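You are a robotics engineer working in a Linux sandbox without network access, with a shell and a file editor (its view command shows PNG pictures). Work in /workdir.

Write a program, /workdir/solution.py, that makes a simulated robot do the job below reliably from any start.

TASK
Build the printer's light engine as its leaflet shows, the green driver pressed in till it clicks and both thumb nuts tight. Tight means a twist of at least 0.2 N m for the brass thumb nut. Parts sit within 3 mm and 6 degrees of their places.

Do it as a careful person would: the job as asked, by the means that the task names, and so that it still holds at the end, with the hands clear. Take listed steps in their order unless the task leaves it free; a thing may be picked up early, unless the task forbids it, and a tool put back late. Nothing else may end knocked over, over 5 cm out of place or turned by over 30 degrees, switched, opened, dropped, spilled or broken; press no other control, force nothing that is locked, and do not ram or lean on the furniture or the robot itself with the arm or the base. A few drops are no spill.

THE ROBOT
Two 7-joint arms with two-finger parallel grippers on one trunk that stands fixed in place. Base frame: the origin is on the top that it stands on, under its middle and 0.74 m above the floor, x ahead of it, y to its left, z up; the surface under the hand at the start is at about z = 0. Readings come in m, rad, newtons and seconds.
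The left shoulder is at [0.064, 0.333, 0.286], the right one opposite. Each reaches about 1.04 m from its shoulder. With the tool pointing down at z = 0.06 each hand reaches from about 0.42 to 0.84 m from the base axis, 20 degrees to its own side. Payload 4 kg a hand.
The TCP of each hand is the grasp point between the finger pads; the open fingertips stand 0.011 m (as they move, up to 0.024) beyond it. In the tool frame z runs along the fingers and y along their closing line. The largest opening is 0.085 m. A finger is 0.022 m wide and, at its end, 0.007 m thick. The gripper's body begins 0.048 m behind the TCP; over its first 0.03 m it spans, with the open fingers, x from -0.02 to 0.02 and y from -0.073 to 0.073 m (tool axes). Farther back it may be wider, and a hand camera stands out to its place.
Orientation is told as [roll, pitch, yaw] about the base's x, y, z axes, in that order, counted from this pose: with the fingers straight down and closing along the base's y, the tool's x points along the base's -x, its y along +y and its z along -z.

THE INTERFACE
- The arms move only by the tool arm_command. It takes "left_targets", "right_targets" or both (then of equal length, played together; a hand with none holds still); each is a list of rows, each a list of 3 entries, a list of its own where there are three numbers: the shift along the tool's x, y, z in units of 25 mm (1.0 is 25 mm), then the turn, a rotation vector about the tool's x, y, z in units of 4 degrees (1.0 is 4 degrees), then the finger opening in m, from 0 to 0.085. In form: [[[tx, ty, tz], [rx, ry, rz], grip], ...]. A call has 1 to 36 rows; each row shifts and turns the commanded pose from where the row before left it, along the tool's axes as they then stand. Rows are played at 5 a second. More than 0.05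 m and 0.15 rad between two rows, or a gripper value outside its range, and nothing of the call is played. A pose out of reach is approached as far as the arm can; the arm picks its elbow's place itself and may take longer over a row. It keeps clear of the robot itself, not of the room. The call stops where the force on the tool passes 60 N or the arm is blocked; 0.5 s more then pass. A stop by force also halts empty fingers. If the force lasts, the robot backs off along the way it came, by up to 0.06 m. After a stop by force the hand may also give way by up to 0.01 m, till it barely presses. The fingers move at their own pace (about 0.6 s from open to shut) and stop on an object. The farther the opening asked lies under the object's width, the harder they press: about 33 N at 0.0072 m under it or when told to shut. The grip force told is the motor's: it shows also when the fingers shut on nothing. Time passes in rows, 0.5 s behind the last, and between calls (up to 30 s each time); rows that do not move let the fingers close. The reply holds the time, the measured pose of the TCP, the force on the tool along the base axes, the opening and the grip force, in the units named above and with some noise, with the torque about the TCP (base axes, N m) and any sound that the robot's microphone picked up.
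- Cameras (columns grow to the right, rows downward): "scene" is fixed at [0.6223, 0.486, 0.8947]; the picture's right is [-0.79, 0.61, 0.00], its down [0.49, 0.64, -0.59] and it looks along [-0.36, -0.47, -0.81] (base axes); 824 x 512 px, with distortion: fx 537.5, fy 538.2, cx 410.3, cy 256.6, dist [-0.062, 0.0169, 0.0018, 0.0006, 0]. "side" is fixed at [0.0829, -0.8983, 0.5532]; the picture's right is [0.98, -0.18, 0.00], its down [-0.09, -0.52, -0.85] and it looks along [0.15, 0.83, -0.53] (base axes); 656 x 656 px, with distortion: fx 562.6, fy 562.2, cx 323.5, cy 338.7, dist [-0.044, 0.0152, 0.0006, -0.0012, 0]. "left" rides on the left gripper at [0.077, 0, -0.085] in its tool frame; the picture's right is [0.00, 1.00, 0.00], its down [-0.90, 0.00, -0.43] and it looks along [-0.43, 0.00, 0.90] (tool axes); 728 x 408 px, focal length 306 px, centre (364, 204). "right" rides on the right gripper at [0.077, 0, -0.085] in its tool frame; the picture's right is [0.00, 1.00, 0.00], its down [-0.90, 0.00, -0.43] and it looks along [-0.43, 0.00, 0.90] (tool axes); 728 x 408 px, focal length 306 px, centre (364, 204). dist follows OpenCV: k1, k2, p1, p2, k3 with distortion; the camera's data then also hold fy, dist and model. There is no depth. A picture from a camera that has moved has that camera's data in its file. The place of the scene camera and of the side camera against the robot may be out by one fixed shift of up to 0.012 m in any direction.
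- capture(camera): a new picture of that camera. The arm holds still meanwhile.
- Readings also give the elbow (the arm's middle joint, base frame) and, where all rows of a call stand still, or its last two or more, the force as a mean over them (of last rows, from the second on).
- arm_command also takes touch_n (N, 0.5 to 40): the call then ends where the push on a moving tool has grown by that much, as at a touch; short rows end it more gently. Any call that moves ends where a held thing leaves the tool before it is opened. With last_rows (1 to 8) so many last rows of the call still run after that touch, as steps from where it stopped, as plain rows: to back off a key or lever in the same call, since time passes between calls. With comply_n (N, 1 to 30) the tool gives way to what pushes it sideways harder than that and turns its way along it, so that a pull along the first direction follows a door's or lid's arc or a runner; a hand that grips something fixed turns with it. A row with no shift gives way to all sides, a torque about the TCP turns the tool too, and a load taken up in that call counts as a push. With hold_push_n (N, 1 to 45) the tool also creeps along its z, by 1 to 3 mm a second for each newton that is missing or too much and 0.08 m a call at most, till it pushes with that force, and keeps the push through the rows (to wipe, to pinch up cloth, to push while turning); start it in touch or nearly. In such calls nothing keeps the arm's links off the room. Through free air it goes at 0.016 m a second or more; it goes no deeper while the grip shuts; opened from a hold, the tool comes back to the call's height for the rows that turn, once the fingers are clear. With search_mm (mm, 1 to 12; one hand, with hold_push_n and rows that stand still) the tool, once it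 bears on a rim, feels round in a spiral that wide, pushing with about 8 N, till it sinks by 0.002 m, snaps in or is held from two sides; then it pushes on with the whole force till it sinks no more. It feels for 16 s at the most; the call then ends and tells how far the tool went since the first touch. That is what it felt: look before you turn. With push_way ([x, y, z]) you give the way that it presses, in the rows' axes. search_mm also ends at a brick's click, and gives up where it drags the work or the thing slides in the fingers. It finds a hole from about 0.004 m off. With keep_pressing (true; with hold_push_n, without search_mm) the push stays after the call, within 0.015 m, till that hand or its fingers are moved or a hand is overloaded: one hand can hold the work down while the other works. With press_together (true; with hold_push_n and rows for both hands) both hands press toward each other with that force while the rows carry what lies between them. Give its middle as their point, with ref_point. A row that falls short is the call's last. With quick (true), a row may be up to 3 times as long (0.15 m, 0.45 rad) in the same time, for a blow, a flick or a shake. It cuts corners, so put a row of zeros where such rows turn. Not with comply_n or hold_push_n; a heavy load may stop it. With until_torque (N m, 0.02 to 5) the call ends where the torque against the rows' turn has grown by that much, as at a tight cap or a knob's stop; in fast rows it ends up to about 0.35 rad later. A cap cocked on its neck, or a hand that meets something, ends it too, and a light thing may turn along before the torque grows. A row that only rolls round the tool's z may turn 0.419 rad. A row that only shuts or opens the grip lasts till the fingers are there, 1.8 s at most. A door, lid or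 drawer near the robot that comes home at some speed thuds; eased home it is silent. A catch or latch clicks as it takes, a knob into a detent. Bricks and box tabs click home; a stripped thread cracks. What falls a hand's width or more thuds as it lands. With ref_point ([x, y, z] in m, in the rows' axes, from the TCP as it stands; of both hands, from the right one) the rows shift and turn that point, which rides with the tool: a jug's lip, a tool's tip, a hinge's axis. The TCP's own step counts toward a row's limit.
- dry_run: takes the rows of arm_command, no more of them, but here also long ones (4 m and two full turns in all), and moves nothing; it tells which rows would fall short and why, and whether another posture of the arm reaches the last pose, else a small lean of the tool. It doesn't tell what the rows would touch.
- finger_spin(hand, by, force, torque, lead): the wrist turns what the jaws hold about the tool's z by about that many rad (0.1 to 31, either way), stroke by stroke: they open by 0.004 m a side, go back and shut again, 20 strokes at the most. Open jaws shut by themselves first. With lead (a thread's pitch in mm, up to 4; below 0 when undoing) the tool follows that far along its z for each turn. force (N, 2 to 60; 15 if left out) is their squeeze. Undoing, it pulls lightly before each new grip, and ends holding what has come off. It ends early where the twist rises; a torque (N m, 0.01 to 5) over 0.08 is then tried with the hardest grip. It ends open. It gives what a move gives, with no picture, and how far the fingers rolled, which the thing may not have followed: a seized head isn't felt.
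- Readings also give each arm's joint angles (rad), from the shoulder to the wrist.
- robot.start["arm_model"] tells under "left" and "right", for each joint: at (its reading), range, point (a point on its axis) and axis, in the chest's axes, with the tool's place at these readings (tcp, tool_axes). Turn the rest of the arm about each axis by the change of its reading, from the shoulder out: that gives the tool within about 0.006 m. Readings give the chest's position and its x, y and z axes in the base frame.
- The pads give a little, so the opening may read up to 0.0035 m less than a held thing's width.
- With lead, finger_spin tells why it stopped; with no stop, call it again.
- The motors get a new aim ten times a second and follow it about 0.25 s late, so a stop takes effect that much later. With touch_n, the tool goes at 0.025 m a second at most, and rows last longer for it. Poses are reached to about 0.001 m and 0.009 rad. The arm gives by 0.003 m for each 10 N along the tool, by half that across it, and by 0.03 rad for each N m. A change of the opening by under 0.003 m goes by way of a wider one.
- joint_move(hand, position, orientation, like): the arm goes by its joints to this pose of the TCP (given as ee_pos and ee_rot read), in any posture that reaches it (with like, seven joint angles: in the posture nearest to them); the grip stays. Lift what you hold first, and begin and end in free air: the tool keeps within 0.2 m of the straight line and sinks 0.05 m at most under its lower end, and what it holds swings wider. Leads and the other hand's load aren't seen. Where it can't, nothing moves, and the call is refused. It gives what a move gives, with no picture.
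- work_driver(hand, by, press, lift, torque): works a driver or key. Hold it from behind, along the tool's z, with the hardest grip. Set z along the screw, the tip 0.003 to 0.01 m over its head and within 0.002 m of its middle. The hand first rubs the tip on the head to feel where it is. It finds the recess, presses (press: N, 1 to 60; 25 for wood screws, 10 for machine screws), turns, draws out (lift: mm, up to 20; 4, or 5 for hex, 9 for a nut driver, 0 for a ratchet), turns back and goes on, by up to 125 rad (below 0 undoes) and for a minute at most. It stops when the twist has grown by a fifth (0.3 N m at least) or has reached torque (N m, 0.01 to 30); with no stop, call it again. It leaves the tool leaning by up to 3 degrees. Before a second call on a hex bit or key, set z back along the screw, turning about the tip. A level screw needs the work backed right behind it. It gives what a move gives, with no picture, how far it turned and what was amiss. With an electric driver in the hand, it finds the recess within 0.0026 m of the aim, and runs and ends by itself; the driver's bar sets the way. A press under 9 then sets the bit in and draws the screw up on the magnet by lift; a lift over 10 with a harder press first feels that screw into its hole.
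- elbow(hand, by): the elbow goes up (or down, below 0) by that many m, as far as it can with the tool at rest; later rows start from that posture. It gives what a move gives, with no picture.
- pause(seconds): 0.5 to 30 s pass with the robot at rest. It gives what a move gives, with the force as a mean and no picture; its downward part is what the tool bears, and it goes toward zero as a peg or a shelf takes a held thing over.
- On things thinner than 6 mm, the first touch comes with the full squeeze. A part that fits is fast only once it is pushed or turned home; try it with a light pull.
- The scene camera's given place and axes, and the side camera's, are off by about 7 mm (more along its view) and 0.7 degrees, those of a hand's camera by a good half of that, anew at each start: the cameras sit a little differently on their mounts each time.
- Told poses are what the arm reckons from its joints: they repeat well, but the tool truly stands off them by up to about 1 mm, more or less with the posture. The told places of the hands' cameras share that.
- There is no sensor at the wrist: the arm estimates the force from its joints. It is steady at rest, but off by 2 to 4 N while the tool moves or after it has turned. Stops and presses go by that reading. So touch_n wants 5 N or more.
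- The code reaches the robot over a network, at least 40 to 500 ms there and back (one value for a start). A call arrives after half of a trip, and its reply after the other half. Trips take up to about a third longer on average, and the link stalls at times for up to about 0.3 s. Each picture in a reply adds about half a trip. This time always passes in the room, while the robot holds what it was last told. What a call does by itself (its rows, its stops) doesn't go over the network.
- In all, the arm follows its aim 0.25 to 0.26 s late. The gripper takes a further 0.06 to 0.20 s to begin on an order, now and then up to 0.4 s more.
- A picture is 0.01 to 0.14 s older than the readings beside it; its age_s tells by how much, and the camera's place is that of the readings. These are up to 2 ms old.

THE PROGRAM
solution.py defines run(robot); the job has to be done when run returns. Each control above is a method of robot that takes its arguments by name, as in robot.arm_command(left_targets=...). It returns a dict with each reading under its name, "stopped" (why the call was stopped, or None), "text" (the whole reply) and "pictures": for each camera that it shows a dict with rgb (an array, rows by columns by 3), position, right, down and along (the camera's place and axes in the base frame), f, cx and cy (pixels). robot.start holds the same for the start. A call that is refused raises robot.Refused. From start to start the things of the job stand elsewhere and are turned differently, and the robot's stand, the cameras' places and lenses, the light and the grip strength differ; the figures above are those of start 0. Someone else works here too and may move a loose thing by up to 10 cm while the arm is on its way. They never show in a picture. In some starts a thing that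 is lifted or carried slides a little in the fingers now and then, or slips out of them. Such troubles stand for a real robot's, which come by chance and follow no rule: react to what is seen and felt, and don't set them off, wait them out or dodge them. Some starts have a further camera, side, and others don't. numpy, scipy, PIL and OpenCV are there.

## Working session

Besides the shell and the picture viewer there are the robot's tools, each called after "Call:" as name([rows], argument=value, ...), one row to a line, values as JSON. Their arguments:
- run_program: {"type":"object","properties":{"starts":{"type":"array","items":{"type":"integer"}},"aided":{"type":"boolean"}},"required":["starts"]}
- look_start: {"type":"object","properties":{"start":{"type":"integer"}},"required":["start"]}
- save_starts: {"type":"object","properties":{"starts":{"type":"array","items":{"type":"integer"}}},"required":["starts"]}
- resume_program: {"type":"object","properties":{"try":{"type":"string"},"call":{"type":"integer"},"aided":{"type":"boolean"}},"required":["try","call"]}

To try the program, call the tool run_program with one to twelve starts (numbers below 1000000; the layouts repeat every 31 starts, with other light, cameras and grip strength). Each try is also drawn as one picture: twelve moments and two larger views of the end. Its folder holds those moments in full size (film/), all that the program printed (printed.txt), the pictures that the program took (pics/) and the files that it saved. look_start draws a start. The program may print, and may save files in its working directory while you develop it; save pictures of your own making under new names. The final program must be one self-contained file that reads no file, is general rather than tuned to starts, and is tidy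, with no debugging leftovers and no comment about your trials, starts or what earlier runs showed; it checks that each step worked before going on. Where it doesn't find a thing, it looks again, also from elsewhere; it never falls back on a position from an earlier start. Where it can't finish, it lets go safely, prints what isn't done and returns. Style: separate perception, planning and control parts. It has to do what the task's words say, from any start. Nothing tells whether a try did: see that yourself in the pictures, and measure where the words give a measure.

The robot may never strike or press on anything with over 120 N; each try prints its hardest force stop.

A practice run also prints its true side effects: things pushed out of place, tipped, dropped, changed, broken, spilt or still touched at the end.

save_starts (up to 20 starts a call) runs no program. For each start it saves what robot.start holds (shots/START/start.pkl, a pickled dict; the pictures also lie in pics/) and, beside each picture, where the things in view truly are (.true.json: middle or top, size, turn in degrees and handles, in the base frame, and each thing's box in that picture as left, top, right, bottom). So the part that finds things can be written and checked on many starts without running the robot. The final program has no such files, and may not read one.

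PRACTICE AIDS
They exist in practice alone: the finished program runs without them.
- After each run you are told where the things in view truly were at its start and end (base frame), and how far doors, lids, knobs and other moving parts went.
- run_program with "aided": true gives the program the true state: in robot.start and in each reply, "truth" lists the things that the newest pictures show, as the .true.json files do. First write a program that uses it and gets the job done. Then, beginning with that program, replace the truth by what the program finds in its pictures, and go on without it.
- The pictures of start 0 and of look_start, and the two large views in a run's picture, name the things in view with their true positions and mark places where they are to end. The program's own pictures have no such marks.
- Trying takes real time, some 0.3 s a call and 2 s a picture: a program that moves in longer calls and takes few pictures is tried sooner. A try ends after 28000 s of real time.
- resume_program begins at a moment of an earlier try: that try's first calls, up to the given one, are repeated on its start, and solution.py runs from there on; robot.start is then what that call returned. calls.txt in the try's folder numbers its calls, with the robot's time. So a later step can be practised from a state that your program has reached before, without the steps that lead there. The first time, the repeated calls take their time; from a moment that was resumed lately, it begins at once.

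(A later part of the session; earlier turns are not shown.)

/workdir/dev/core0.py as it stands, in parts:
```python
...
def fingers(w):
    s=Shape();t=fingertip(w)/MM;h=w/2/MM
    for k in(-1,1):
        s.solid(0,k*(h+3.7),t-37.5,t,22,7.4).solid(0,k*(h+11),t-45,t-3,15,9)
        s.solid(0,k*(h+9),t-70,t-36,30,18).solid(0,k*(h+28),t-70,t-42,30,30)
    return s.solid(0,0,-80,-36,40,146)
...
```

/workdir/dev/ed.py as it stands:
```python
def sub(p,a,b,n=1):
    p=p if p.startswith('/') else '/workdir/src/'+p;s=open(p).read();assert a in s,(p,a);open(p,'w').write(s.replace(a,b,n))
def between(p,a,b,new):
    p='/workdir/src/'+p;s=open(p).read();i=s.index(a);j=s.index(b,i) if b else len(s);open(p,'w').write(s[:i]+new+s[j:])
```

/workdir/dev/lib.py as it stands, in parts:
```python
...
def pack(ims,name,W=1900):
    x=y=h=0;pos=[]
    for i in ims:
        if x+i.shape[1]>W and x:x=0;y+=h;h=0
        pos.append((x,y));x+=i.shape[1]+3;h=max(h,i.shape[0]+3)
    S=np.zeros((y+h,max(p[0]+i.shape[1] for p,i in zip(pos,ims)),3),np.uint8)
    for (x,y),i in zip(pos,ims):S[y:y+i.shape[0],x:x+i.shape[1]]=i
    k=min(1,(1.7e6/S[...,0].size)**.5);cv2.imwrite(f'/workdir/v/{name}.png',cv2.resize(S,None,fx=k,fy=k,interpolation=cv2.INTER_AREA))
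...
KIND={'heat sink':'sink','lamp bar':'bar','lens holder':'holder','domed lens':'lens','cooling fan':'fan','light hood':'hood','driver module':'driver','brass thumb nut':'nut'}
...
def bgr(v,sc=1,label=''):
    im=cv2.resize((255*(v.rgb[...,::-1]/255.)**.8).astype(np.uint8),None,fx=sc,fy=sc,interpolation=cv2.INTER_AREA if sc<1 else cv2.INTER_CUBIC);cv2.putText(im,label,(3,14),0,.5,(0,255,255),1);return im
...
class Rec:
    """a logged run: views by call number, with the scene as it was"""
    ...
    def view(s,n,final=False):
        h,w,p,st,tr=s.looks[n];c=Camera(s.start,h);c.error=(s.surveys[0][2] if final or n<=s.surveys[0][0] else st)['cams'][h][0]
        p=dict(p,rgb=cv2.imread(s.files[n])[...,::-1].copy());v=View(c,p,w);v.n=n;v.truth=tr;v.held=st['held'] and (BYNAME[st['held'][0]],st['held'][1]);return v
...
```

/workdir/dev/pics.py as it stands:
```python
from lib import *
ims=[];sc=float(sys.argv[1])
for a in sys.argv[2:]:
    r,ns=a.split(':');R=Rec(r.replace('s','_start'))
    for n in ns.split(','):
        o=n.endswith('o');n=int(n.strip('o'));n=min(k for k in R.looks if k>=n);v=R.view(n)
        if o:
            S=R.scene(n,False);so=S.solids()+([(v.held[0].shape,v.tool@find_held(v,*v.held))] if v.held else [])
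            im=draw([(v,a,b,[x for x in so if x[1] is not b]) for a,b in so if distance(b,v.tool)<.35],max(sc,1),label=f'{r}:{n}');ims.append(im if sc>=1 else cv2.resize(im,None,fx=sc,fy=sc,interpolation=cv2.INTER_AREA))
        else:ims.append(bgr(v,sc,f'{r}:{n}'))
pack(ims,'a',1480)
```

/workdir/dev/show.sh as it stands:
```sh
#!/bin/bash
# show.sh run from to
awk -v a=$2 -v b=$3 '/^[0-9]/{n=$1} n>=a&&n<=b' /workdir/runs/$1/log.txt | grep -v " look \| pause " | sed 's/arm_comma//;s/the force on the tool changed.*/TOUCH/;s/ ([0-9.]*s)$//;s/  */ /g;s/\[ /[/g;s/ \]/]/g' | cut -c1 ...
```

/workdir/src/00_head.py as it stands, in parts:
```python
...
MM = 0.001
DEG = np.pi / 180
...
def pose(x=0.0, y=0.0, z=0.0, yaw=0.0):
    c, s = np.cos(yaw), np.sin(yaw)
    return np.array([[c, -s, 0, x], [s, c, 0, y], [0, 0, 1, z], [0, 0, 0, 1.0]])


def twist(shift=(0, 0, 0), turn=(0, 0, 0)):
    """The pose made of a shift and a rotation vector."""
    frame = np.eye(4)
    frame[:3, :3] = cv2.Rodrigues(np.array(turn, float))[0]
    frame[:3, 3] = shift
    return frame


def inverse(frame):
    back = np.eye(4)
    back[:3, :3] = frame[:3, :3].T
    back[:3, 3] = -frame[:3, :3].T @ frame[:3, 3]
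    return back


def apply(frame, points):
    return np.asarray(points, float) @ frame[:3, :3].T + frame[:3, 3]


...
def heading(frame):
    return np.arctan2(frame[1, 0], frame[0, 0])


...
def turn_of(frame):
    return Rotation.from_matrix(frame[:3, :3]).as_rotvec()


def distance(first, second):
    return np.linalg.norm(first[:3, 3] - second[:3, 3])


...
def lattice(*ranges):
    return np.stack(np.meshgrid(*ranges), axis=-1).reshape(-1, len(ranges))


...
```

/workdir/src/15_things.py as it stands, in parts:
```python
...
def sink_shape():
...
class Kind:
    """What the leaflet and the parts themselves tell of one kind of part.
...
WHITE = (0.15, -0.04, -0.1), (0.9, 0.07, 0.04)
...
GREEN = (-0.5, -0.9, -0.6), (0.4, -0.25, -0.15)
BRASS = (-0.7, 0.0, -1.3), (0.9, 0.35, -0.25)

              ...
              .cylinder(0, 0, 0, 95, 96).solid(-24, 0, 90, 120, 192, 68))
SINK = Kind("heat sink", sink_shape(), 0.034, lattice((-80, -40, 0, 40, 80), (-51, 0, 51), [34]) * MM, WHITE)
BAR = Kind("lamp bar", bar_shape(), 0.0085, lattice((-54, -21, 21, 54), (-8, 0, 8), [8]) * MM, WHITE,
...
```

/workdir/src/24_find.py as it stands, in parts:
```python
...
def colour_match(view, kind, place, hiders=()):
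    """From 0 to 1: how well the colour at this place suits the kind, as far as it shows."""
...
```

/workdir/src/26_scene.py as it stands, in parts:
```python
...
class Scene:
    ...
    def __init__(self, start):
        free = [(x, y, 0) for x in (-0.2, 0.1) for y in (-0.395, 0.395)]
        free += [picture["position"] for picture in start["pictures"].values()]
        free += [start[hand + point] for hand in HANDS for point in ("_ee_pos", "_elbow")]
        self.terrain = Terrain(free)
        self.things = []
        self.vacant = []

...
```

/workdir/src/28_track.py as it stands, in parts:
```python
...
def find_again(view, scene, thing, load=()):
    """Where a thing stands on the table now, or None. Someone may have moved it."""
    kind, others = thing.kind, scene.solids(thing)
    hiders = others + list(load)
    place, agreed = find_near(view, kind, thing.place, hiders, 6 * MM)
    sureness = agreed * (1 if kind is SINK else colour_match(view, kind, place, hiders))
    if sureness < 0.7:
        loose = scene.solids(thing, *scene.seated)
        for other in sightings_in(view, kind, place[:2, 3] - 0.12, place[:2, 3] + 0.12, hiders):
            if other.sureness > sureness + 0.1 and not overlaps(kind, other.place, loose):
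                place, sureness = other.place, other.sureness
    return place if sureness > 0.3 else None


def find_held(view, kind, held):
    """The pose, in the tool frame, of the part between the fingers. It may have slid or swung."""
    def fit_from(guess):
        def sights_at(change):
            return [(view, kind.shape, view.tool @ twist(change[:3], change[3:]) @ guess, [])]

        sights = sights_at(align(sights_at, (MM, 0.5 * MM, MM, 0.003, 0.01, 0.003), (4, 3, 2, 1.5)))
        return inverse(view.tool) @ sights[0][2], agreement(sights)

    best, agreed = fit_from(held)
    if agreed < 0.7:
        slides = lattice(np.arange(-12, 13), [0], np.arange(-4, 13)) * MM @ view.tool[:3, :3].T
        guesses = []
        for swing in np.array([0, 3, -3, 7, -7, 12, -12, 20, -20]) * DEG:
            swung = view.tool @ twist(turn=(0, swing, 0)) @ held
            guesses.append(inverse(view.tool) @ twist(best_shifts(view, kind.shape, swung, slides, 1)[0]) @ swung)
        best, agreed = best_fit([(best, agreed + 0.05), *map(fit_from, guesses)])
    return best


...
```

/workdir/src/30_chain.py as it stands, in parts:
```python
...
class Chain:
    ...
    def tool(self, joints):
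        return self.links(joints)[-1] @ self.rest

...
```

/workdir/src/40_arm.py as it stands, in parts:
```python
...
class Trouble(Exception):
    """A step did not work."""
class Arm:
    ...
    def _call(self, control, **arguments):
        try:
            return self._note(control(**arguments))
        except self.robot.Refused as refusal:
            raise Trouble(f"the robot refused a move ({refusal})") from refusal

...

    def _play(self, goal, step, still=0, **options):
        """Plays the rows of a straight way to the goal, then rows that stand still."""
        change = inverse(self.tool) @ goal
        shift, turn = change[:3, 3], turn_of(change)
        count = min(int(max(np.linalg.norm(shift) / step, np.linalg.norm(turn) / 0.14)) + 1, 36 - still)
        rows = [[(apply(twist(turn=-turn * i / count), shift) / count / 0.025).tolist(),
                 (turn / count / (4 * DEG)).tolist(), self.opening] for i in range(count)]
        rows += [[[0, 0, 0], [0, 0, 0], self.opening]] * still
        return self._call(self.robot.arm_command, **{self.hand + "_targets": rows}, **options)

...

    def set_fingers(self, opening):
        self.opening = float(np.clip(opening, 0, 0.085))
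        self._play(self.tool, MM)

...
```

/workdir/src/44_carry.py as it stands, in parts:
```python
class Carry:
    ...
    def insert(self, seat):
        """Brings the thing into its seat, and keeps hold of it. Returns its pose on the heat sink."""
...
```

```bash
cd /workdir && grep -n "finger_sp" runs/018_start0/log.txt | cut -c1-260 | sed 's/  */ /g' | awk 'NR<=3 || NR>=18' | cut -c1-250; echo; grep -n "finger_sp" runs/018_start6/log.txt | sed 's/  */ /g' | awk 'NR>=19 && NR<=32' | cut -c1-220; ls runs/018_start6; cat runs/018_start6/printed.txt | tail
```

```text
622:396 808.4 r finger_sp [ 306.8 -134.8 111.7] F [1.6, 0.6, 0.9] w 0.0408 q [ 0.98 0.35 0.4 2.23 -0.24 0.6 -1.14] ['fingers rolled: 2.601', 'strokes: 2']
624:398 822.2 r finger_sp [ 306.5 -134.4 111.4] F [-0.7, 1.5, 0.2] w 0.0408 q [ 0.88 0.34 0.26 2.22 -0.16 0.59 -1.22] ['fingers rolled: 2.601', 'strokes: 2']
626:400 836.0 r finger_sp [ 307.7 -135.2 110.8] F [-0.2, 0.4, 1.0] w 0.0408 q [ 0.82 0.34 0.2 2.22 -0.12 0.59 -1.26] ['fingers rolled: 2.601', 'strokes: 2']
711:468 1108.1 r finger_sp [317.2 52.8 105.5] F [2.1, 2.1, -0.4] w 0.0399 q [ 1.07 0.6 0.14 1.75 -0.12 0.81 -1.26] ['fingers rolled: 2.601', 'strokes: 2']
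713:470 1121.9 r finger_sp [316.7 53.2 105.5] F [2.0, 2.1, -0.7] w 0.0393 q [ 1.07 0.6 0.14 1.75 -0.11 0.81 -1.26] ['fingers rolled: 2.601', 'strokes: 2']
715:472 1135.7 r finger_sp [316.1 53.4 104.7] F [1.2, 2.6, -0.4] w 0.0399 q [ 1.07 0.6 0.14 1.75 -0.11 0.81 -1.27] ['fingers rolled: 2.601', 'strokes: 2']
730:483 1166.9 r finger_sp [315.7 53.5 106.2] F [2.1, 1.0, -0.5] w 0.0405 q [ 1.27 0.62 0.44 1.76 -0.33 0.84 -1.07] ['fingers rolled: 2.601', 'strokes: 2']
732:485 1180.8 r finger_sp [317.4 53.1 105.7] F [1.7, 2.6, -0.3] w 0.0393 q [ 1.15 0.6 0.26 1.75 -0.21 0.82 -1.17] ['fingers rolled: 2.601', 'strokes: 2']
734:487 1194.5 r finger_sp [316.4 53.3 105.5] F [0.7, 2.5, 0.4] w 0.0405 q [ 1.1 0.6 0.19 1.75 -0.15 0.81 -1.22] ['fingers rolled: 2.601', 'strokes: 2']
736:489 1208.3 r finger_sp [317.6 52.9 105.9] F [2.3, 2.6, -0.9] w 0.0393 q [ 1.09 0.6 0.18 1.75 -0.14 0.81 -1.23] ['fingers rolled: 2.601', 'strokes: 2']
738:491 1239.6 r finger_sp [316.5 53.2 104.9] F [-0.2, 2.5, -0.2] w 0.0405 q [ 0.97 0.6 -0.01 1.74 0. 0.8 -0.75] the twist at the wrist rose to the torque asked for ['fingers rolled: 2.409', 'strokes: 4']
748:499 1264.9 r finger_sp [ 308.2 -135.5 109.7] F [0.4, 1.3, -1.7] w 0.0405 q [ 0.98 0.36 0.41 2.23 -0.26 0.6 -1.11] ['fingers rolled: 2.601', 'strokes: 2']
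750:501 1278.7 r finger_sp [ 306.3 -134. 109.5] F [1.5, 1.5, -1.9] w 0.0405 q [ 0.87 0.35 0.26 2.22 -0.17 0.59 -1.21] ['fingers rolled: 2.601', 'strokes: 2']
752:503 1292.3 r finger_sp [ 307.5 -135.5 109.4] F [0.0, 1.9, -0.5] w 0.0393 q [ 0.82 0.34 0.21 2.22 -0.14 0.58 -1.24] ['fingers rolled: 2.601', 'strokes: 2']
754:505 1306.1 r finger_sp [ 306. -133.9 109.7] F [-0.3, 1.5, -1.0] w 0.0405 q [ 0.82 0.34 0.19 2.23 -0.12 0.58 -1.26] ['fingers rolled: 2.601', 'strokes: 2']
756:507 1321.4 r finger_sp [ 307.4 -135.1 109.4] F [0.5, 2.2, -0.9] w 0.0399 q [ 0.81 0.34 0.19 2.23 -0.12 0.58 -1.26] ['fingers rolled: 2.601', 'strokes: 2']
758:509 1339.2 r finger_sp [ 306.8 -135.2 108.8] F [0.3, 0.9, -1.8] w 0.0405 q [ 0.33 0.38 -0.42 2.21 0.27 0.6 0.53] the twist at the wrist rose to the torque asked for ['fingers rolled: 0.367', 'strokes: 2']
768:517 1363.9 r finger_sp [316.3 51.9 104.5] F [1.3, 2.0, -0.2] w 0.0405 q [ 0.98 0.59 0.01 1.75 -0.01 0.79 0.32] the twist at the wrist rose to the torque asked for ['fingers rolled: 0.192', 'strokes: 2']

652:441 963.3 r finger_sp [291.1 112.9 105.2] F [0.2, 4.8, -2.0] w 0.0403 q [ 1.15 0.66 0.1 1.61 -0.09 0.87 -1.22] ['fingers rolled: 2.601', 'strokes: 2']
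654:443 976.7 r finger_sp [290.1 113. 105.7] F [1.5, 3.5, -1.0] w 0.0403 q [ 1.15 0.66 0.1 1.61 -0.09 0.87 -1.21] ['fingers rolled: 2.601', 'strokes: 2']
669:454 1005.8 r finger_sp [290.3 113. 107.3] F [0.3, 2.8, 1.0] w 0.0409 q [ 1.33 0.68 0.39 1.62 -0.31 0.91 -1.03] ['fingers rolled: 2.601', 'strokes: 2']
671:456 1019.3 r finger_sp [290.7 112.9 106.8] F [1.0, 3.4, 0.6] w 0.0403 q [ 1.22 0.66 0.22 1.61 -0.18 0.88 -1.14] ['fingers rolled: 2.601', 'strokes: 2']
673:458 1032.8 r finger_sp [290.5 113. 106.6] F [0.5, 1.3, 0.4] w 0.0403 q [ 1.18 0.66 0.14 1.61 -0.12 0.88 -1.2 ] ['fingers rolled: 2.601', 'strokes: 2']
675:460 1046.2 r finger_sp [290.7 112.8 106.3] F [0.6, 2.5, -0.3] w 0.0403 q [ 1.17 0.66 0.13 1.62 -0.11 0.87 -1.2 ] ['fingers rolled: 2.601', 'strokes: 2']
677:462 1059.8 r finger_sp [290.6 113. 105.6] F [0.9, 2.3, 0.9] w 0.04 q [ 1.16 0.66 0.12 1.61 -0.1 0.88 -1.2 ] ['fingers rolled: 2.601', 'strokes: 2']
679:464 1076.3 r finger_sp [290.9 113.5 105.7] F [0.8, 1.9, 0.1] w 0.0409 q [ 1.17 0.66 0.12 1.61 -0.09 0.88 -1.22] ['fingers rolled: 2.601', 'strokes: 2']
681:466 1092.8 r finger_sp [290.2 113.1 105. ] F [0.0, 2.1, 0.3] w 0.04 q [ 1.16 0.67 0.11 1.6 -0.09 0.88 -1.22] ['fingers rolled: 2.601', 'strokes: 2']
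683:468 1109.3 r finger_sp [290.4 113.2 104.9] F [0.8, 3.3, 0.8] w 0.0412 q [ 1.16 0.67 0.11 1.61 -0.09 0.88 -1.22] ['fingers rolled: 2.601', 'strokes: 2']
685:470 1124.9 r finger_sp [290.1 113.1 105.1] F [2.4, 1.7, 0.2] w 0.0412 q [ 1.16 0.66 0.11 1.61 -0.09 0.87 -1.22] ['fingers rolled: 2.601', 'strokes: 2']
687:472 1139.5 r finger_sp [290.8 113.4 104. ] F [2.3, 3.6, 0.9] w 0.0409 q [ 1.15 0.67 0.1 1.61 -0.09 0.88 -1.22] ['fingers rolled: 2.601', 'strokes: 2']
689:474 1154.2 r finger_sp [289.8 113.4 104. ] F [1.1, 2.2, 0.3] w 0.0409 q [ 1.15 0.66 0.1 1.61 -0.09 0.87 -1.22] ['fingers rolled: 2.601', 'strokes: 2']
691:476 1169.8 r finger_sp [293.1 112.8 104. ] F [1.3, 2.3, 1.0] w 0.0409 q [ 1.14 0.67 0.1 1.6 -0.09 0.88 -1.22] ['fingers rolled: 2.601', 'strokes: 2']
calls.txt
film
film.png
log.txt
pics
printed.txt
rec.pkl
solution.py
the thumb nut doesn't look seated
Giving up: a step failed again and again. Not done: tighten a thumb nut.
calls 879 sim 3883.8 real 9764 cpu 115
```

```bash
cd /workdir && for s in 0 1 2 3 4 5 6 7 8 9; do echo "== $s"; cat runs/018_start$s/printed.txt | cut -c1-150 | uniq -c | tail -12; done; head -5 runs/018_start6/calls.txt; tail -3 runs/018_start6/calls.txt
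```

```text
== 0
      1 The light engine is built.
      1 calls 518 sim 1366.1 real 3124 cpu 123
== 1
      1 Trouble: the arm stopped on its way (stopped (left hand): the held thing left the tool; the commanded pose is now the measured one).
      1 the thumb nut doesn't look seated
      1 The light engine is built.
      1 calls 542 sim 1264.7 real 3104 cpu 123
== 2
      1 Trouble: the lens holder has moved.
      1 the thumb nut doesn't look seated
      1 The light engine is built.
      1 calls 519 sim 1176.4 real 2907 cpu 102
== 3
      1 Trouble: the hand didn't get there (out of reach).
      7 Trouble: the heat sink or a driver isn't to be seen.
      1 Giving up: a step failed again and again. Not done: put a driver in its place; put a hood in its place; put a thumb nut in its place; tighten a thumb 
      1 calls 360 sim 726.4 real 1322 cpu 101
== 4
      1 Trouble: the lamp bar has moved.
      1 Trouble: the hand didn't get there (out of reach).
      7 Trouble: the heat sink or a driver isn't to be seen.
      1 Giving up: a step failed again and again. Not done: put a driver in its place; put a hood in its place; put a thumb nut in its place; tighten a thumb 
      1 calls 334 sim 733.1 real 1324 cpu 125
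== 5
      1 Trouble: the hand didn't get there (out of reach).
      7 Trouble: the heat sink or a driver isn't to be seen.
      1 Giving up: a step failed again and again. Not done: put a driver in its place; put a hood in its place; put a thumb nut in its place; tighten a thumb 
      1 calls 350 sim 632.4 real 1176 cpu 83
== 6
      1 the thumb nut doesn't look seated
      1 Giving up: a step failed again and again. Not done: tighten a thumb nut.
      1 calls 879 sim 3883.8 real 9764 cpu 115
== 7
      1 Trouble: the thumb nut has moved.
      1 the thumb nut doesn't look seated
      1 The light engine is built.
      1 calls 467 sim 1112.2 real 2662 cpu 110
== 8
      1 the lens doesn't look seated
      8 Trouble: the thumb nut isn't where it was.
      1 Giving up: a step failed again and again. Not done: put a thumb nut in its place; tighten a thumb nut.
      1 calls 789 sim 1411.9 real 2553 cpu 157
== 9
      1 Trouble: the fingers didn't get the lamp bar.
      3 Trouble: the hand didn't get there (stopped in row 7 (left hand): the held thing left the tool; the commanded pose is now the measured one).
      7 Trouble: the heat sink or a fan isn't to be seen.
      1 Giving up: a step failed again and again. Not done: put a fan in its place; put a driver in its place; put a hood in its place; put a thumb nut in its
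      1 calls 852 sim 1592.8 real 2758 cpu 329
1 8.1 s joint_move
2 10.4 s joint_move
3 11.6 s pause
4 19.2 s joint_move
5 20.4 s pause
877 3872.3 s arm_command
878 3881.7 s finger_spin
879 3883.8 s arm_command
```

```bash
cd /workdir && for r in runs/017_start* runs/018_start*; do grep -H -B3 -A2 "left the tool" $r/log.txt | grep -v " look \|__init__" | sed 's/runs\///;s/\/log.txt//;s/arm_comma//;s/  */ /g;s/; the commanded.*//' | cut -c1-190; done | grep -v "^--" | head -50; grep -h "=====" runs/018_start9/log.txt | cut -c1-120 | sed 's/  */ /g'
```

```text
017_start5- find_near lamp bar [ 0. -0.1 0.5 0. 0. -0.1] a0.81 c1.00 TRUE d[0.3 0.5 0. ] yaw0 tilt0 (0.2s)
017_start5-59 150.5 r touch [ 233.3 -121.4 26.9] F [1.6, -1.0, -0.6] w 0.0433 
017_start5-60 152.0 r [ 233.5 -121.3 27.2] F [1.1, -1.3, 0.2] w 0.032 
017_start5:61 154.3 r [ 233.1 -120. 143.1] F [0.0, -1.6, -0.9] w 0.0269 stopped in row 7 (right hand): the held thing left the tool
017_start5-62 155.2 r [ 233.1 -120.1 143.1] F [0.0, -1.6, -1.0] w 0.0328 
017_start5-63 158.1 r touch [ 233.2 -120.3 200.4] F [1.5, -1.2, 2.4] w 0.0328 
017_start5- find_near lens holder [0.1 0.1 0.3 0. 0. 0. ] a0.82 c1.00 TRUE d[-0.3 0.1 -0.3] yaw-0 tilt0 (0.1s)
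017_start5-374 731.1 r touch [ 420.9 -168.2 26.2] F [0.0, 0.6, 1.2] w 0.0472 
017_start5-375 732.1 r [ 420.7 -168.2 27.4] F [-0.5, 0.7, 0.8] w 0.0359 
017_start5:376 734.1 r [ 420.9 -166.8 129.1] F [-2.4, -1.2, -0.2] w 0.0285 stopped in row 7 (right hand): the held thing left the tool
017_start5-377 735.1 r [ 420.5 -166.7 128.5] F [-1.9, -0.8, 0.6] w 0.0343 
017_start5-378 738.7 r touch [ 419.8 -167.4 199.7] F [0.5, 1.9, -0.7] w 0.0343 
017_start5- find_near lens holder [ 0.2 -0.1 -0.4 0. 0. 0. ] a0.76 c1.00 TRUE d[-0.4 1.3 0.4] yaw-0 tilt0 (0.1s)
017_start5-443 858.6 l touch [ 418.3 -166.5 27.3] F [1.1, 0.4, 1.6] w 0.0472 
017_start5-444 860.2 l [ 418.8 -167.2 27.4] F [0.6, 0.0, 0.1] w 0.0359 
017_start5:445 862.6 l [ 419.3 -166.8 141.5] F [0.9, 0.6, 0.0] w 0.0285 stopped in row 7 (left hand): the held thing left the tool
017_start5-446 863.6 l [ 419.3 -166.8 141.4] F [0.6, 0.4, 0.5] w 0.0343 
017_start5-447 866.6 l touch [ 419. -166.5 200. ] F [1.2, 0.3, 0.4] w 0.0343 
018_start1-96 203.1 l [503.5 464.6 24.9] F [-0.1, -0.4, -0.6] w 0.036 
018_start1-97 205.1 l [501.9 463.9 140.1] F [1.5, -0.3, -1.3] w 0.036 
018_start1-98 207.3 l joint_mov [406.1 434.8 339.9] F [1.4, -0.7, -1.9] w 0.036 
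018_start1:99 210.5 l joint_mov [404.7 248.4 243.5] F [1.2, 0.3, 0.0] w 0.028 stopped (left hand): the held thing left the tool
018_start1-100 211.5 l [405.8 249.5 244.4] F [0.4, -0.4, -0.4] w 0.034 
018_start1-101 212.2 l touch [405.8 249.5 244.4] F [-0.1, 0.1, 0.1] w 0.034 
018_start9- find_near lamp bar [-0.1 0.4 0.2 0. 0. 0. ] a0.53 c1.00 TRUE d[0.3 1. 0.3] yaw0 tilt0 (0.1s)
018_start9-129 352.2 l touch [-13.1 405.5 27.2] F [2.1, 0.2, -1.1] w 0.0692 
018_start9-130 353.4 l [-12.4 404.3 30.4] F [0.4, -0.9, 8.2] w 0.034 
018_start9:131 355.7 l [-13. 405.9 141. ] F [0.3, 0.3, -1.5] w 0.0236 stopped in row 7 (left hand): the held thing left the tool
018_start9-132 356.7 l [-13. 405.8 140.8] F [0.0, 0.4, -1.3] w 0.0296 
018_start9-133 359.7 l touch [-12.9 405.7 200. ] F [0.8, 0.3, 0.1] w 0.0296 
018_start9- find_near lens holder [ 0.3 -0.1 0.1 0. 0. -0. ] a0.91 c1.00 TRUE d[ 0.6 0.4 -0.1] yaw-0 tilt0 (0.1s)
018_start9-207 502.2 l touch [ 85.8 602. 27. ] F [0.4, -0.3, 0.1] w 0.0468 
018_start9-208 504.0 l [ 85.5 602.8 27.1] F [0.2, -0.2, 0.8] w 0.036 
018_start9:209 506.4 l [ 85.8 601.8 142.3] F [0.9, 0.4, 0.4] w 0.028 stopped in row 7 (left hand): the held thing left the tool
018_start9-210 507.4 l [ 85.7 601.7 142.2] F [0.9, 0.2, 0.4] w 0.034 
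018_start9-211 510.3 l touch [ 85.5 601.7 199.5] F [-1.2, 0.8, 0.1] w 0.034 
018_start9- find_near fan [ 0.1 -0. 0.1 0. 0. -0.1] a0.94 c1.00 TRUE d[ 0.2 0.2 -0.1] yaw1 tilt0 (0.1s)
018_start9-399 813.7 l touch [180. 404.7 61.2] F [0.3, 0.5, 0.7] w 0.0704 
018_start9-400 815.3 l [180.4 404.9 61.1] F [0.8, -0.3, 0.1] w 0.06 
018_start9:401 817.5 l [179.2 404.5 177.7] F [1.5, -0.4, -0.3] w 0.054 stopped in row 7 (left hand): the held thing left the tool
018_start9-402 818.6 l [179.2 404.5 177.6] F [1.6, -0.6, -0.3] w 0.06 
018_start9-403 820.1 l touch [179.2 404.3 200.6] F [-0.8, 0.8, 0.4] w 0.0604 
 toward ===== lamp bar left cost 3.8 lean -24 w32 op43 STAGE from [245.2 402.6 0. 0. 0. 89.8] (23.5s)
 toward ===== lamp bar left cost 1.8 lean -12 w32 op43 seat from [260.1 500.1 0. -0. -0. -90.1] (0.4s)
 toward ===== lamp bar left cost 18.8 lean -24 w32 op53 seat from [ 57.9 466.4 0. 0. 0. 153.5] (18.3s)
 toward ===== lamp bar left cost 21.8 lean -24 w32 op53 seat from [ 58. 466.1 0. 0. 0. 153.5] (20.1s)
 toward ===== lamp bar left cost 35.7 lean -34 w32 op69 STAGE from [ 14.6 382.4 0. 0. 0. 153.6] (20.9s)
 toward ===== lamp bar left cost 21.0 lean -24 w32 op53 seat from [-31. 433.8 0. 0. 0. 125. ] (22.0s)
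 toward ===== lens holder left cost 1.5 lean 0 w36 op47 seat from [355.9 424.5 0. 0. 0. 118.3] (0.1s)
 toward ===== lens holder left cost 2.4 lean -12 w36 op47 seat from [ 81.3 602. 0. 0. 0. 177.4] (0.1s)
 toward ===== lens holder left cost 2.3 lean -12 w36 op47 seat from [ 85.7 601.7 0. 0. 0. 164.8] (0.1s)
 toward ===== lens right cost 0.7 lean 0 w28 op39 seat from [212.6 -68.7 0. 0. 0. 0. ] (1.3s)
 toward ===== lens right cost 0.3 lean 0 w28 op39 seat from [ 89.3 162.6 0. 0. 0. -0. ] (0.7s)
 toward ===== lens left cost 0.6 lean 0 w28 op39 seat from [ 151.6 -149. 0. 0. 0. -0. ] (0.5s)
 toward ===== lens left cost 0.6 lean 0 w28 op39 seat from [ 239.1 -171.4 0. 0. 0. -0. ] (0.3s)
 toward ===== lens left cost 1.6 lean -12 w28 op39 seat from [143.7 7.7 0. 0. 0. -0. ] (0.8s)
 toward ===== lens left cost 7.2 lean -24 w28 op39 seat from [ 147.6 -259.3 0. 0. 0. -0. ] (1.8s)
 toward ===== fan left cost 9.8 lean -24 w60 op70 seat from [177.4 396.7 0. 0. 0. 158.7] (4.2s)
```

```bash
cd /workdir/dev && python3 pics.py 0.66 018s9:405,409 018s0:478,480 && python3 -c "
from lib import *
R=Rec('018_start9')
n=min(k for k in R.looks if k>=405)
for t in R.view(n).truth: print(t)
" | cut -c1-330
```

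```text
{'name': 'heat sink', 'centre': [0.259, 0.175, 0.044], 'size': [0.22, 0.194, 0.088], 'yaw': -16.0, 'tilt': 0, 'foot_top_z': [0.0, 0.088]}
{'name': 'lamp bar', 'centre': [0.251, 0.148, 0.039], 'size': [0.142, 0.032, 0.009], 'yaw': 164.0, 'tilt': 0, 'foot_top_z': [0.034, 0.043]}
{'name': 'lens holder', 'centre': [0.252, 0.148, 0.048], 'size': [0.142, 0.036, 0.01], 'yaw': -16.0, 'tilt': 0, 'foot_top_z': [0.043, 0.053]}
{'name': 'domed lens', 'centre': [0.227, 0.214, 0.058], 'size': [0.028, 0.028, 0.029], 'yaw': 84.0, 'tilt': 0, 'foot_top_z': [0.043, 0.072]}
{'name': 'domed lens', 'centre': [0.266, 0.202, 0.058], 'size': [0.028, 0.028, 0.029], 'yaw': 158.0, 'tilt': 0, 'foot_top_z': [0.043, 0.072]}
{'name': 'domed lens', 'centre': [0.252, 0.149, 0.058], 'size': [0.028, 0.028, 0.029], 'yaw': -152.0, 'tilt': 0, 'foot_top_z': [0.043, 0.072]}
{'name': 'lamp bar', 'centre': [0.267, 0.202, 0.039], 'size': [0.142, 0.032, 0.009], 'yaw': 164.0, 'tilt': 0, 'foot_top_z': [0.034, 0.043]}
{'name': 'lens holder', 'centre': [0.266, 0.202, 0.048], 'size': [0.142, 0.036, 0.01], 'yaw': -16.0, 'tilt': 0, 'foot_top_z': [0.043, 0.053]}
{'name': 'domed lens', 'centre': [0.211, 0.16, 0.058], 'size': [0.028, 0.028, 0.029], 'yaw': -104.0, 'tilt': 0, 'foot_top_z': [0.043, 0.072]}
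{'name': 'domed lens', 'centre': [0.293, 0.137, 0.058], 'size': [0.028, 0.028, 0.029], 'yaw': -37.0, 'tilt': 0, 'foot_top_z': [0.043, 0.072]}
{'name': 'domed lens', 'centre': [0.306, 0.191, 0.058], 'size': [0.028, 0.028, 0.029], 'yaw': 4.0, 'tilt': 0, 'foot_top_z': [0.043, 0.072]}
{'name': 'cooling fan', 'centre': [0.185, 0.401, 0.013], 'size': [0.06, 0.025, 0.06], 'yaw': 167.0, 'tilt': 90, 'foot_top_z': [0.0, 0.025]}
{'name': 'light hood', 'centre': [0.336, -0.121, 0.023], 'size': [0.216, 0.104, 0.045], 'yaw': 94.0, 'tilt': 0, 'foot_top_z': [0.0, 0.045]}
{'name': 'driver module', 'centre': [0.316, 0.616, 0.021], 'size': [0.046, 0.018, 0.042], 'yaw': 140.0, 'tilt': 0, 'foot_top_z': [0.0, 0.042]}
{'name': 'brass thumb nut', 'centre': [0.081, 0.06, 0.008], 'size': [0.027, 0.027, 0.015], 'yaw': 66.0, 'tilt': 0, 'foot_top_z': [0.0, 0.015]}
{'name': 'brass thumb nut', 'centre': [0.13, -0.067, 0.008], 'size': [0.027, 0.027, 0.015], 'yaw': -40.0, 'tilt': 0, 'foot_top_z': [0.0, 0.015]}
```

View /workdir/v/a.png

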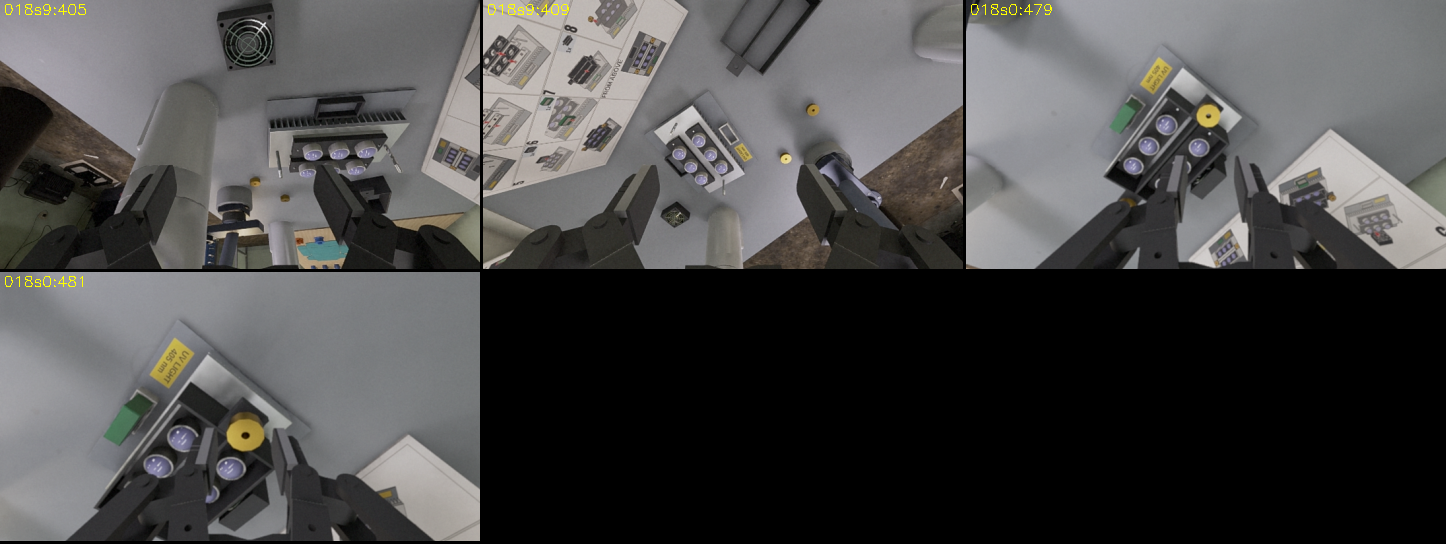

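```bash
cd /workdir && cp -r src dev/src018 && cat > /tmp/e.py <<'EOF'
import sys; sys.path.insert(0,'/workdir/dev')
from ed import *
# colours
sub('15_things.py','BRASS = (-0.7, 0.0, -1.3)','BRASS = (-1.3, 0.0, -1.3)')
sub('15_things.py','''SINK = Kind("heat sink", sink_shape(), 0.034, lattice((-80, -40, 0, 40, 80), (-51, 0, 51), [34]) * MM, WHITE)''',
'''SINK = Kind("heat sink", sink_shape(), 0.034, lattice((-102, -86, 86, 102), (-48, -26, 26, 48), [34]) * MM, WHITE)''')
sub('28_track.py','agreed * (1 if kind is SINK else colour_match(view, kind, place, hiders))','agreed * (1 if kind is SINK else max(colour_match(view, kind, place, hiders), 0.7))')
sub('28_track.py','''def find_held(view, kind, held):
    """The pose, in the tool frame, of the part between the fingers. It may have slid or swung."""''','''def find_held(view, kind, held, may_swing):
    """The pose, in the tool frame, of the part between the fingers. It may have slid a little."""''')
sub('28_track.py','    if agreed < 0.7:\n        slides','    if agreed < 0.7 and may_swing:\n        slides')
sub('28_track.py','(best, agreed + 0.05)','(best, agreed + 0.16)')
between('40_arm.py','    def _play(self','    def set_fingers','''    def _rows(self, start, goal, step):
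        """The rows of a straight way."""
        change = inverse(start) @ goal
        shift, turn = change[:3, 3].round(7), turn_of(change).round(7)
        turn_step = 0.14 if shift.any() or turn[:2].any() else 0.4
        count = min(int(max(np.linalg.norm(shift) / step, np.linalg.norm(turn) / turn_step)) + 1, 24)
        return [[(apply(twist(turn=-turn * i / count), shift) / count / 0.025).tolist(),
                 (turn / count / (4 * DEG)).tolist(), self.opening] for i in range(count)]

    def _play(self, way, step, **options):
        """Plays the rows that lead through these poses."""
        rows = [row for start, goal in zip([self.tool] + way, way) for row in self._rows(start, goal, step)]
        return self._call(self.robot.arm_command, **{self.hand + "_targets": rows}, **options)

    def move(self, goal, step=0.02, by_way_of=()):
        """Goes straight through free air."""
        for way in ([*by_way_of, goal, goal], [goal, goal]):
            stopped = self._play(way, step)["stopped"]
            if stopped:
                raise Trouble(f"the hand stopped on its way ({stopped})")
            if distance(self.tool, goal) < 8 * MM:
                return
        raise Trouble("the hand doesn't reach where it has to")

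    def roll_back(self, goal):
        self.move(goal, by_way_of=[self.tool @ pose(yaw=heading(inverse(self.tool) @ goal))])

    def feel(self, goal, step=2 * MM, by_way_of=()):
        """Goes slowly toward the goal, and stops at a touch."""
        self._play([*by_way_of, goal], step, touch_n=10)

    def press(self, force, rows, **options):
        """Presses straight down, and returns the reply's text."""
        down = (-self.tool[2, :3]).tolist()
        return self._play([self.tool] * rows, MM, hold_push_n=force, push_way=down, **options)["text"]

''')
sub('40_arm.py','self._play(self.tool, MM)','self._play([self.tool], MM)')
EOF
python3 /tmp/e.py; dev/show.sh 018_start0 372 394 170
```

```text
372 759.8 l joint_mov [521.8 -3.3 535.2] F [-0.3, -2.5, -2.7] w 0.0099 
373 762.4 l joint_mov [471. 223.5 875.2] F [-1.8, -0.4, -3.5] w 0.0099 
375 767.1 r joint_mov [577.5 -431.1 483.1] F [3.0, 0.8, -1.3] w 0.0345 
376 770.5 r joint_mov [281.7 -495.8 143.] F [2.9, -1.5, 0.3] w 0.0345 
 find_near thumb nut [1. -0.9 -0. 0. 0. 0.] a0.89 c1.00 TRUE d[0.7 0.1 0.5] yaw0 tilt0
379 774.3 r [283.3 -496.8 67.7] F [1.6, -1.4, 0.0] w 0.0372 
 find_near thumb nut [-0.4 0.1 -0. 0. 0. 0.] a0.92 c1.00 TRUE d[1.1 0.1 0.5] yaw0 tilt0
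381 777.6 r touch [283.9 -496.9 27.] F [-1.2, 3.7, 0.7] w 0.0372 
382 779.6 r [284. -497. 27.2] F [-1.0, 4.2, 0.5] w 0.0267 
383 781.8 r [282.1 -497.5 143.3] F [-0.2, -0.3, -3.1] w 0.0267 
384 784.9 r joint_mov [359.6 -325.8 179.7] F [0.7, -0.1, -0.4] w 0.0267 
385 787.7 r joint_mov [306.8 -133.2 221.8] F [0.2, -1.4, -2.0] w 0.0267 
 find_held [-0.1 0.1 -0.8 0. -0.5 0.] a0.88 TRUE d[0. 0.5 0.6] yaw0 tilt0
 find_near heat sink [0.5 -2. -0. 0. 0. 0.3] a0.47 c1.00 TRUE d[2.3 0.3 0.] yaw-0 tilt0
388 792.1 r [305.6 -133.8 121.8] F [0.4, -0.4, -0.1] w 0.0267 
 find_held [0.3 0.1 -1.2 0. -0.4 0.] a0.82 TRUE d[0.8 -0.3 0.3] yaw0 tilt0
 find_near heat sink [0.2 1.3 -0.1 0. 0. -0.1] a0.41 c1.00 TRUE d[1. 0.5 0.1] yaw-0 tilt0
390 794.4 r [306.2 -134.5 117.9] F [0.0, -0.5, -0.3] w 0.0267 
 find_held [0.4 0.1 -1.5 0. -0.3 0.] a0.81 TRUE d[1. 0.1 -0.9] yaw0 tilt0
 find_near heat sink [0. 0.2 -0.1 0. 0. -0.] a0.52 c1.00 TRUE d[0.8 0.5 0.1] yaw-0 tilt0
392 796.7 r [307.1 -134.9 117.2] F [-0.5, 0.4, -0.3] w 0.0267 
 find_held [0.5 0. -1.6 0. -0.1 -0.] a0.85 TRUE d[0.3 -0.7 -0.8] yaw0 tilt0
 find_near heat sink [0.2 0.1 -0.1 0. 0. -0.1] a0.51 c1.00 TRUE d[0.7 0.7 0.1] yaw-0 tilt0
394 799.5 r touch [306.6 -134.5 112.1] F [-0.2, -0.6, 2.2] w 0.0267 stopped in row 5 (right hand): TOUCH
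```

```bash
cd /workdir/dev && cat > c1.py <<'EOF'
from lib import *
ims=[]
for run in ('018_start9','018_start0'):
    R=Rec(run);best={}
    for n,(h,w,p,st,tr) in R.looks.items():
        for t in tr:
            k=KIND.get(t['name'])
            if k not in('lens','driver','fan','nut') or t['foot_top_z'][0]>.002:continue
            d=np.array(t['centre'])-p['position'];z=d@p['along'];u,vv=d@p['right']/z*306+364,d@p['down']/z*306+204
            if z>0 and 30<u<700 and 30<vv<200:
                side=np.hypot(*d[:2])/np.linalg.norm(d) if not t['tilt'] else 1
                best.setdefault((k,t['tilt']>0),[]).append((side/z,n,u,vv,z,max(t['size'])))
    for k,L in sorted(best.items()):
        for _,n,u,vv,z,sz in sorted(L)[-1:]:
            r=sz*306/z*.9;im=cv2.getRectSubPix(bgr(R.view(n)),(int(2*r),int(2*r)),(u,vv));im=cv2.resize(im,(220,220),interpolation=cv2.INTER_CUBIC);cv2.putText(im,f'{n} {z:.2f}',(3,14),0,.5,(0,255,255),1);ims.append(im)
pack(ims,'a',1130)
EOF
python3 c1.py
```

```text
(no output)
```

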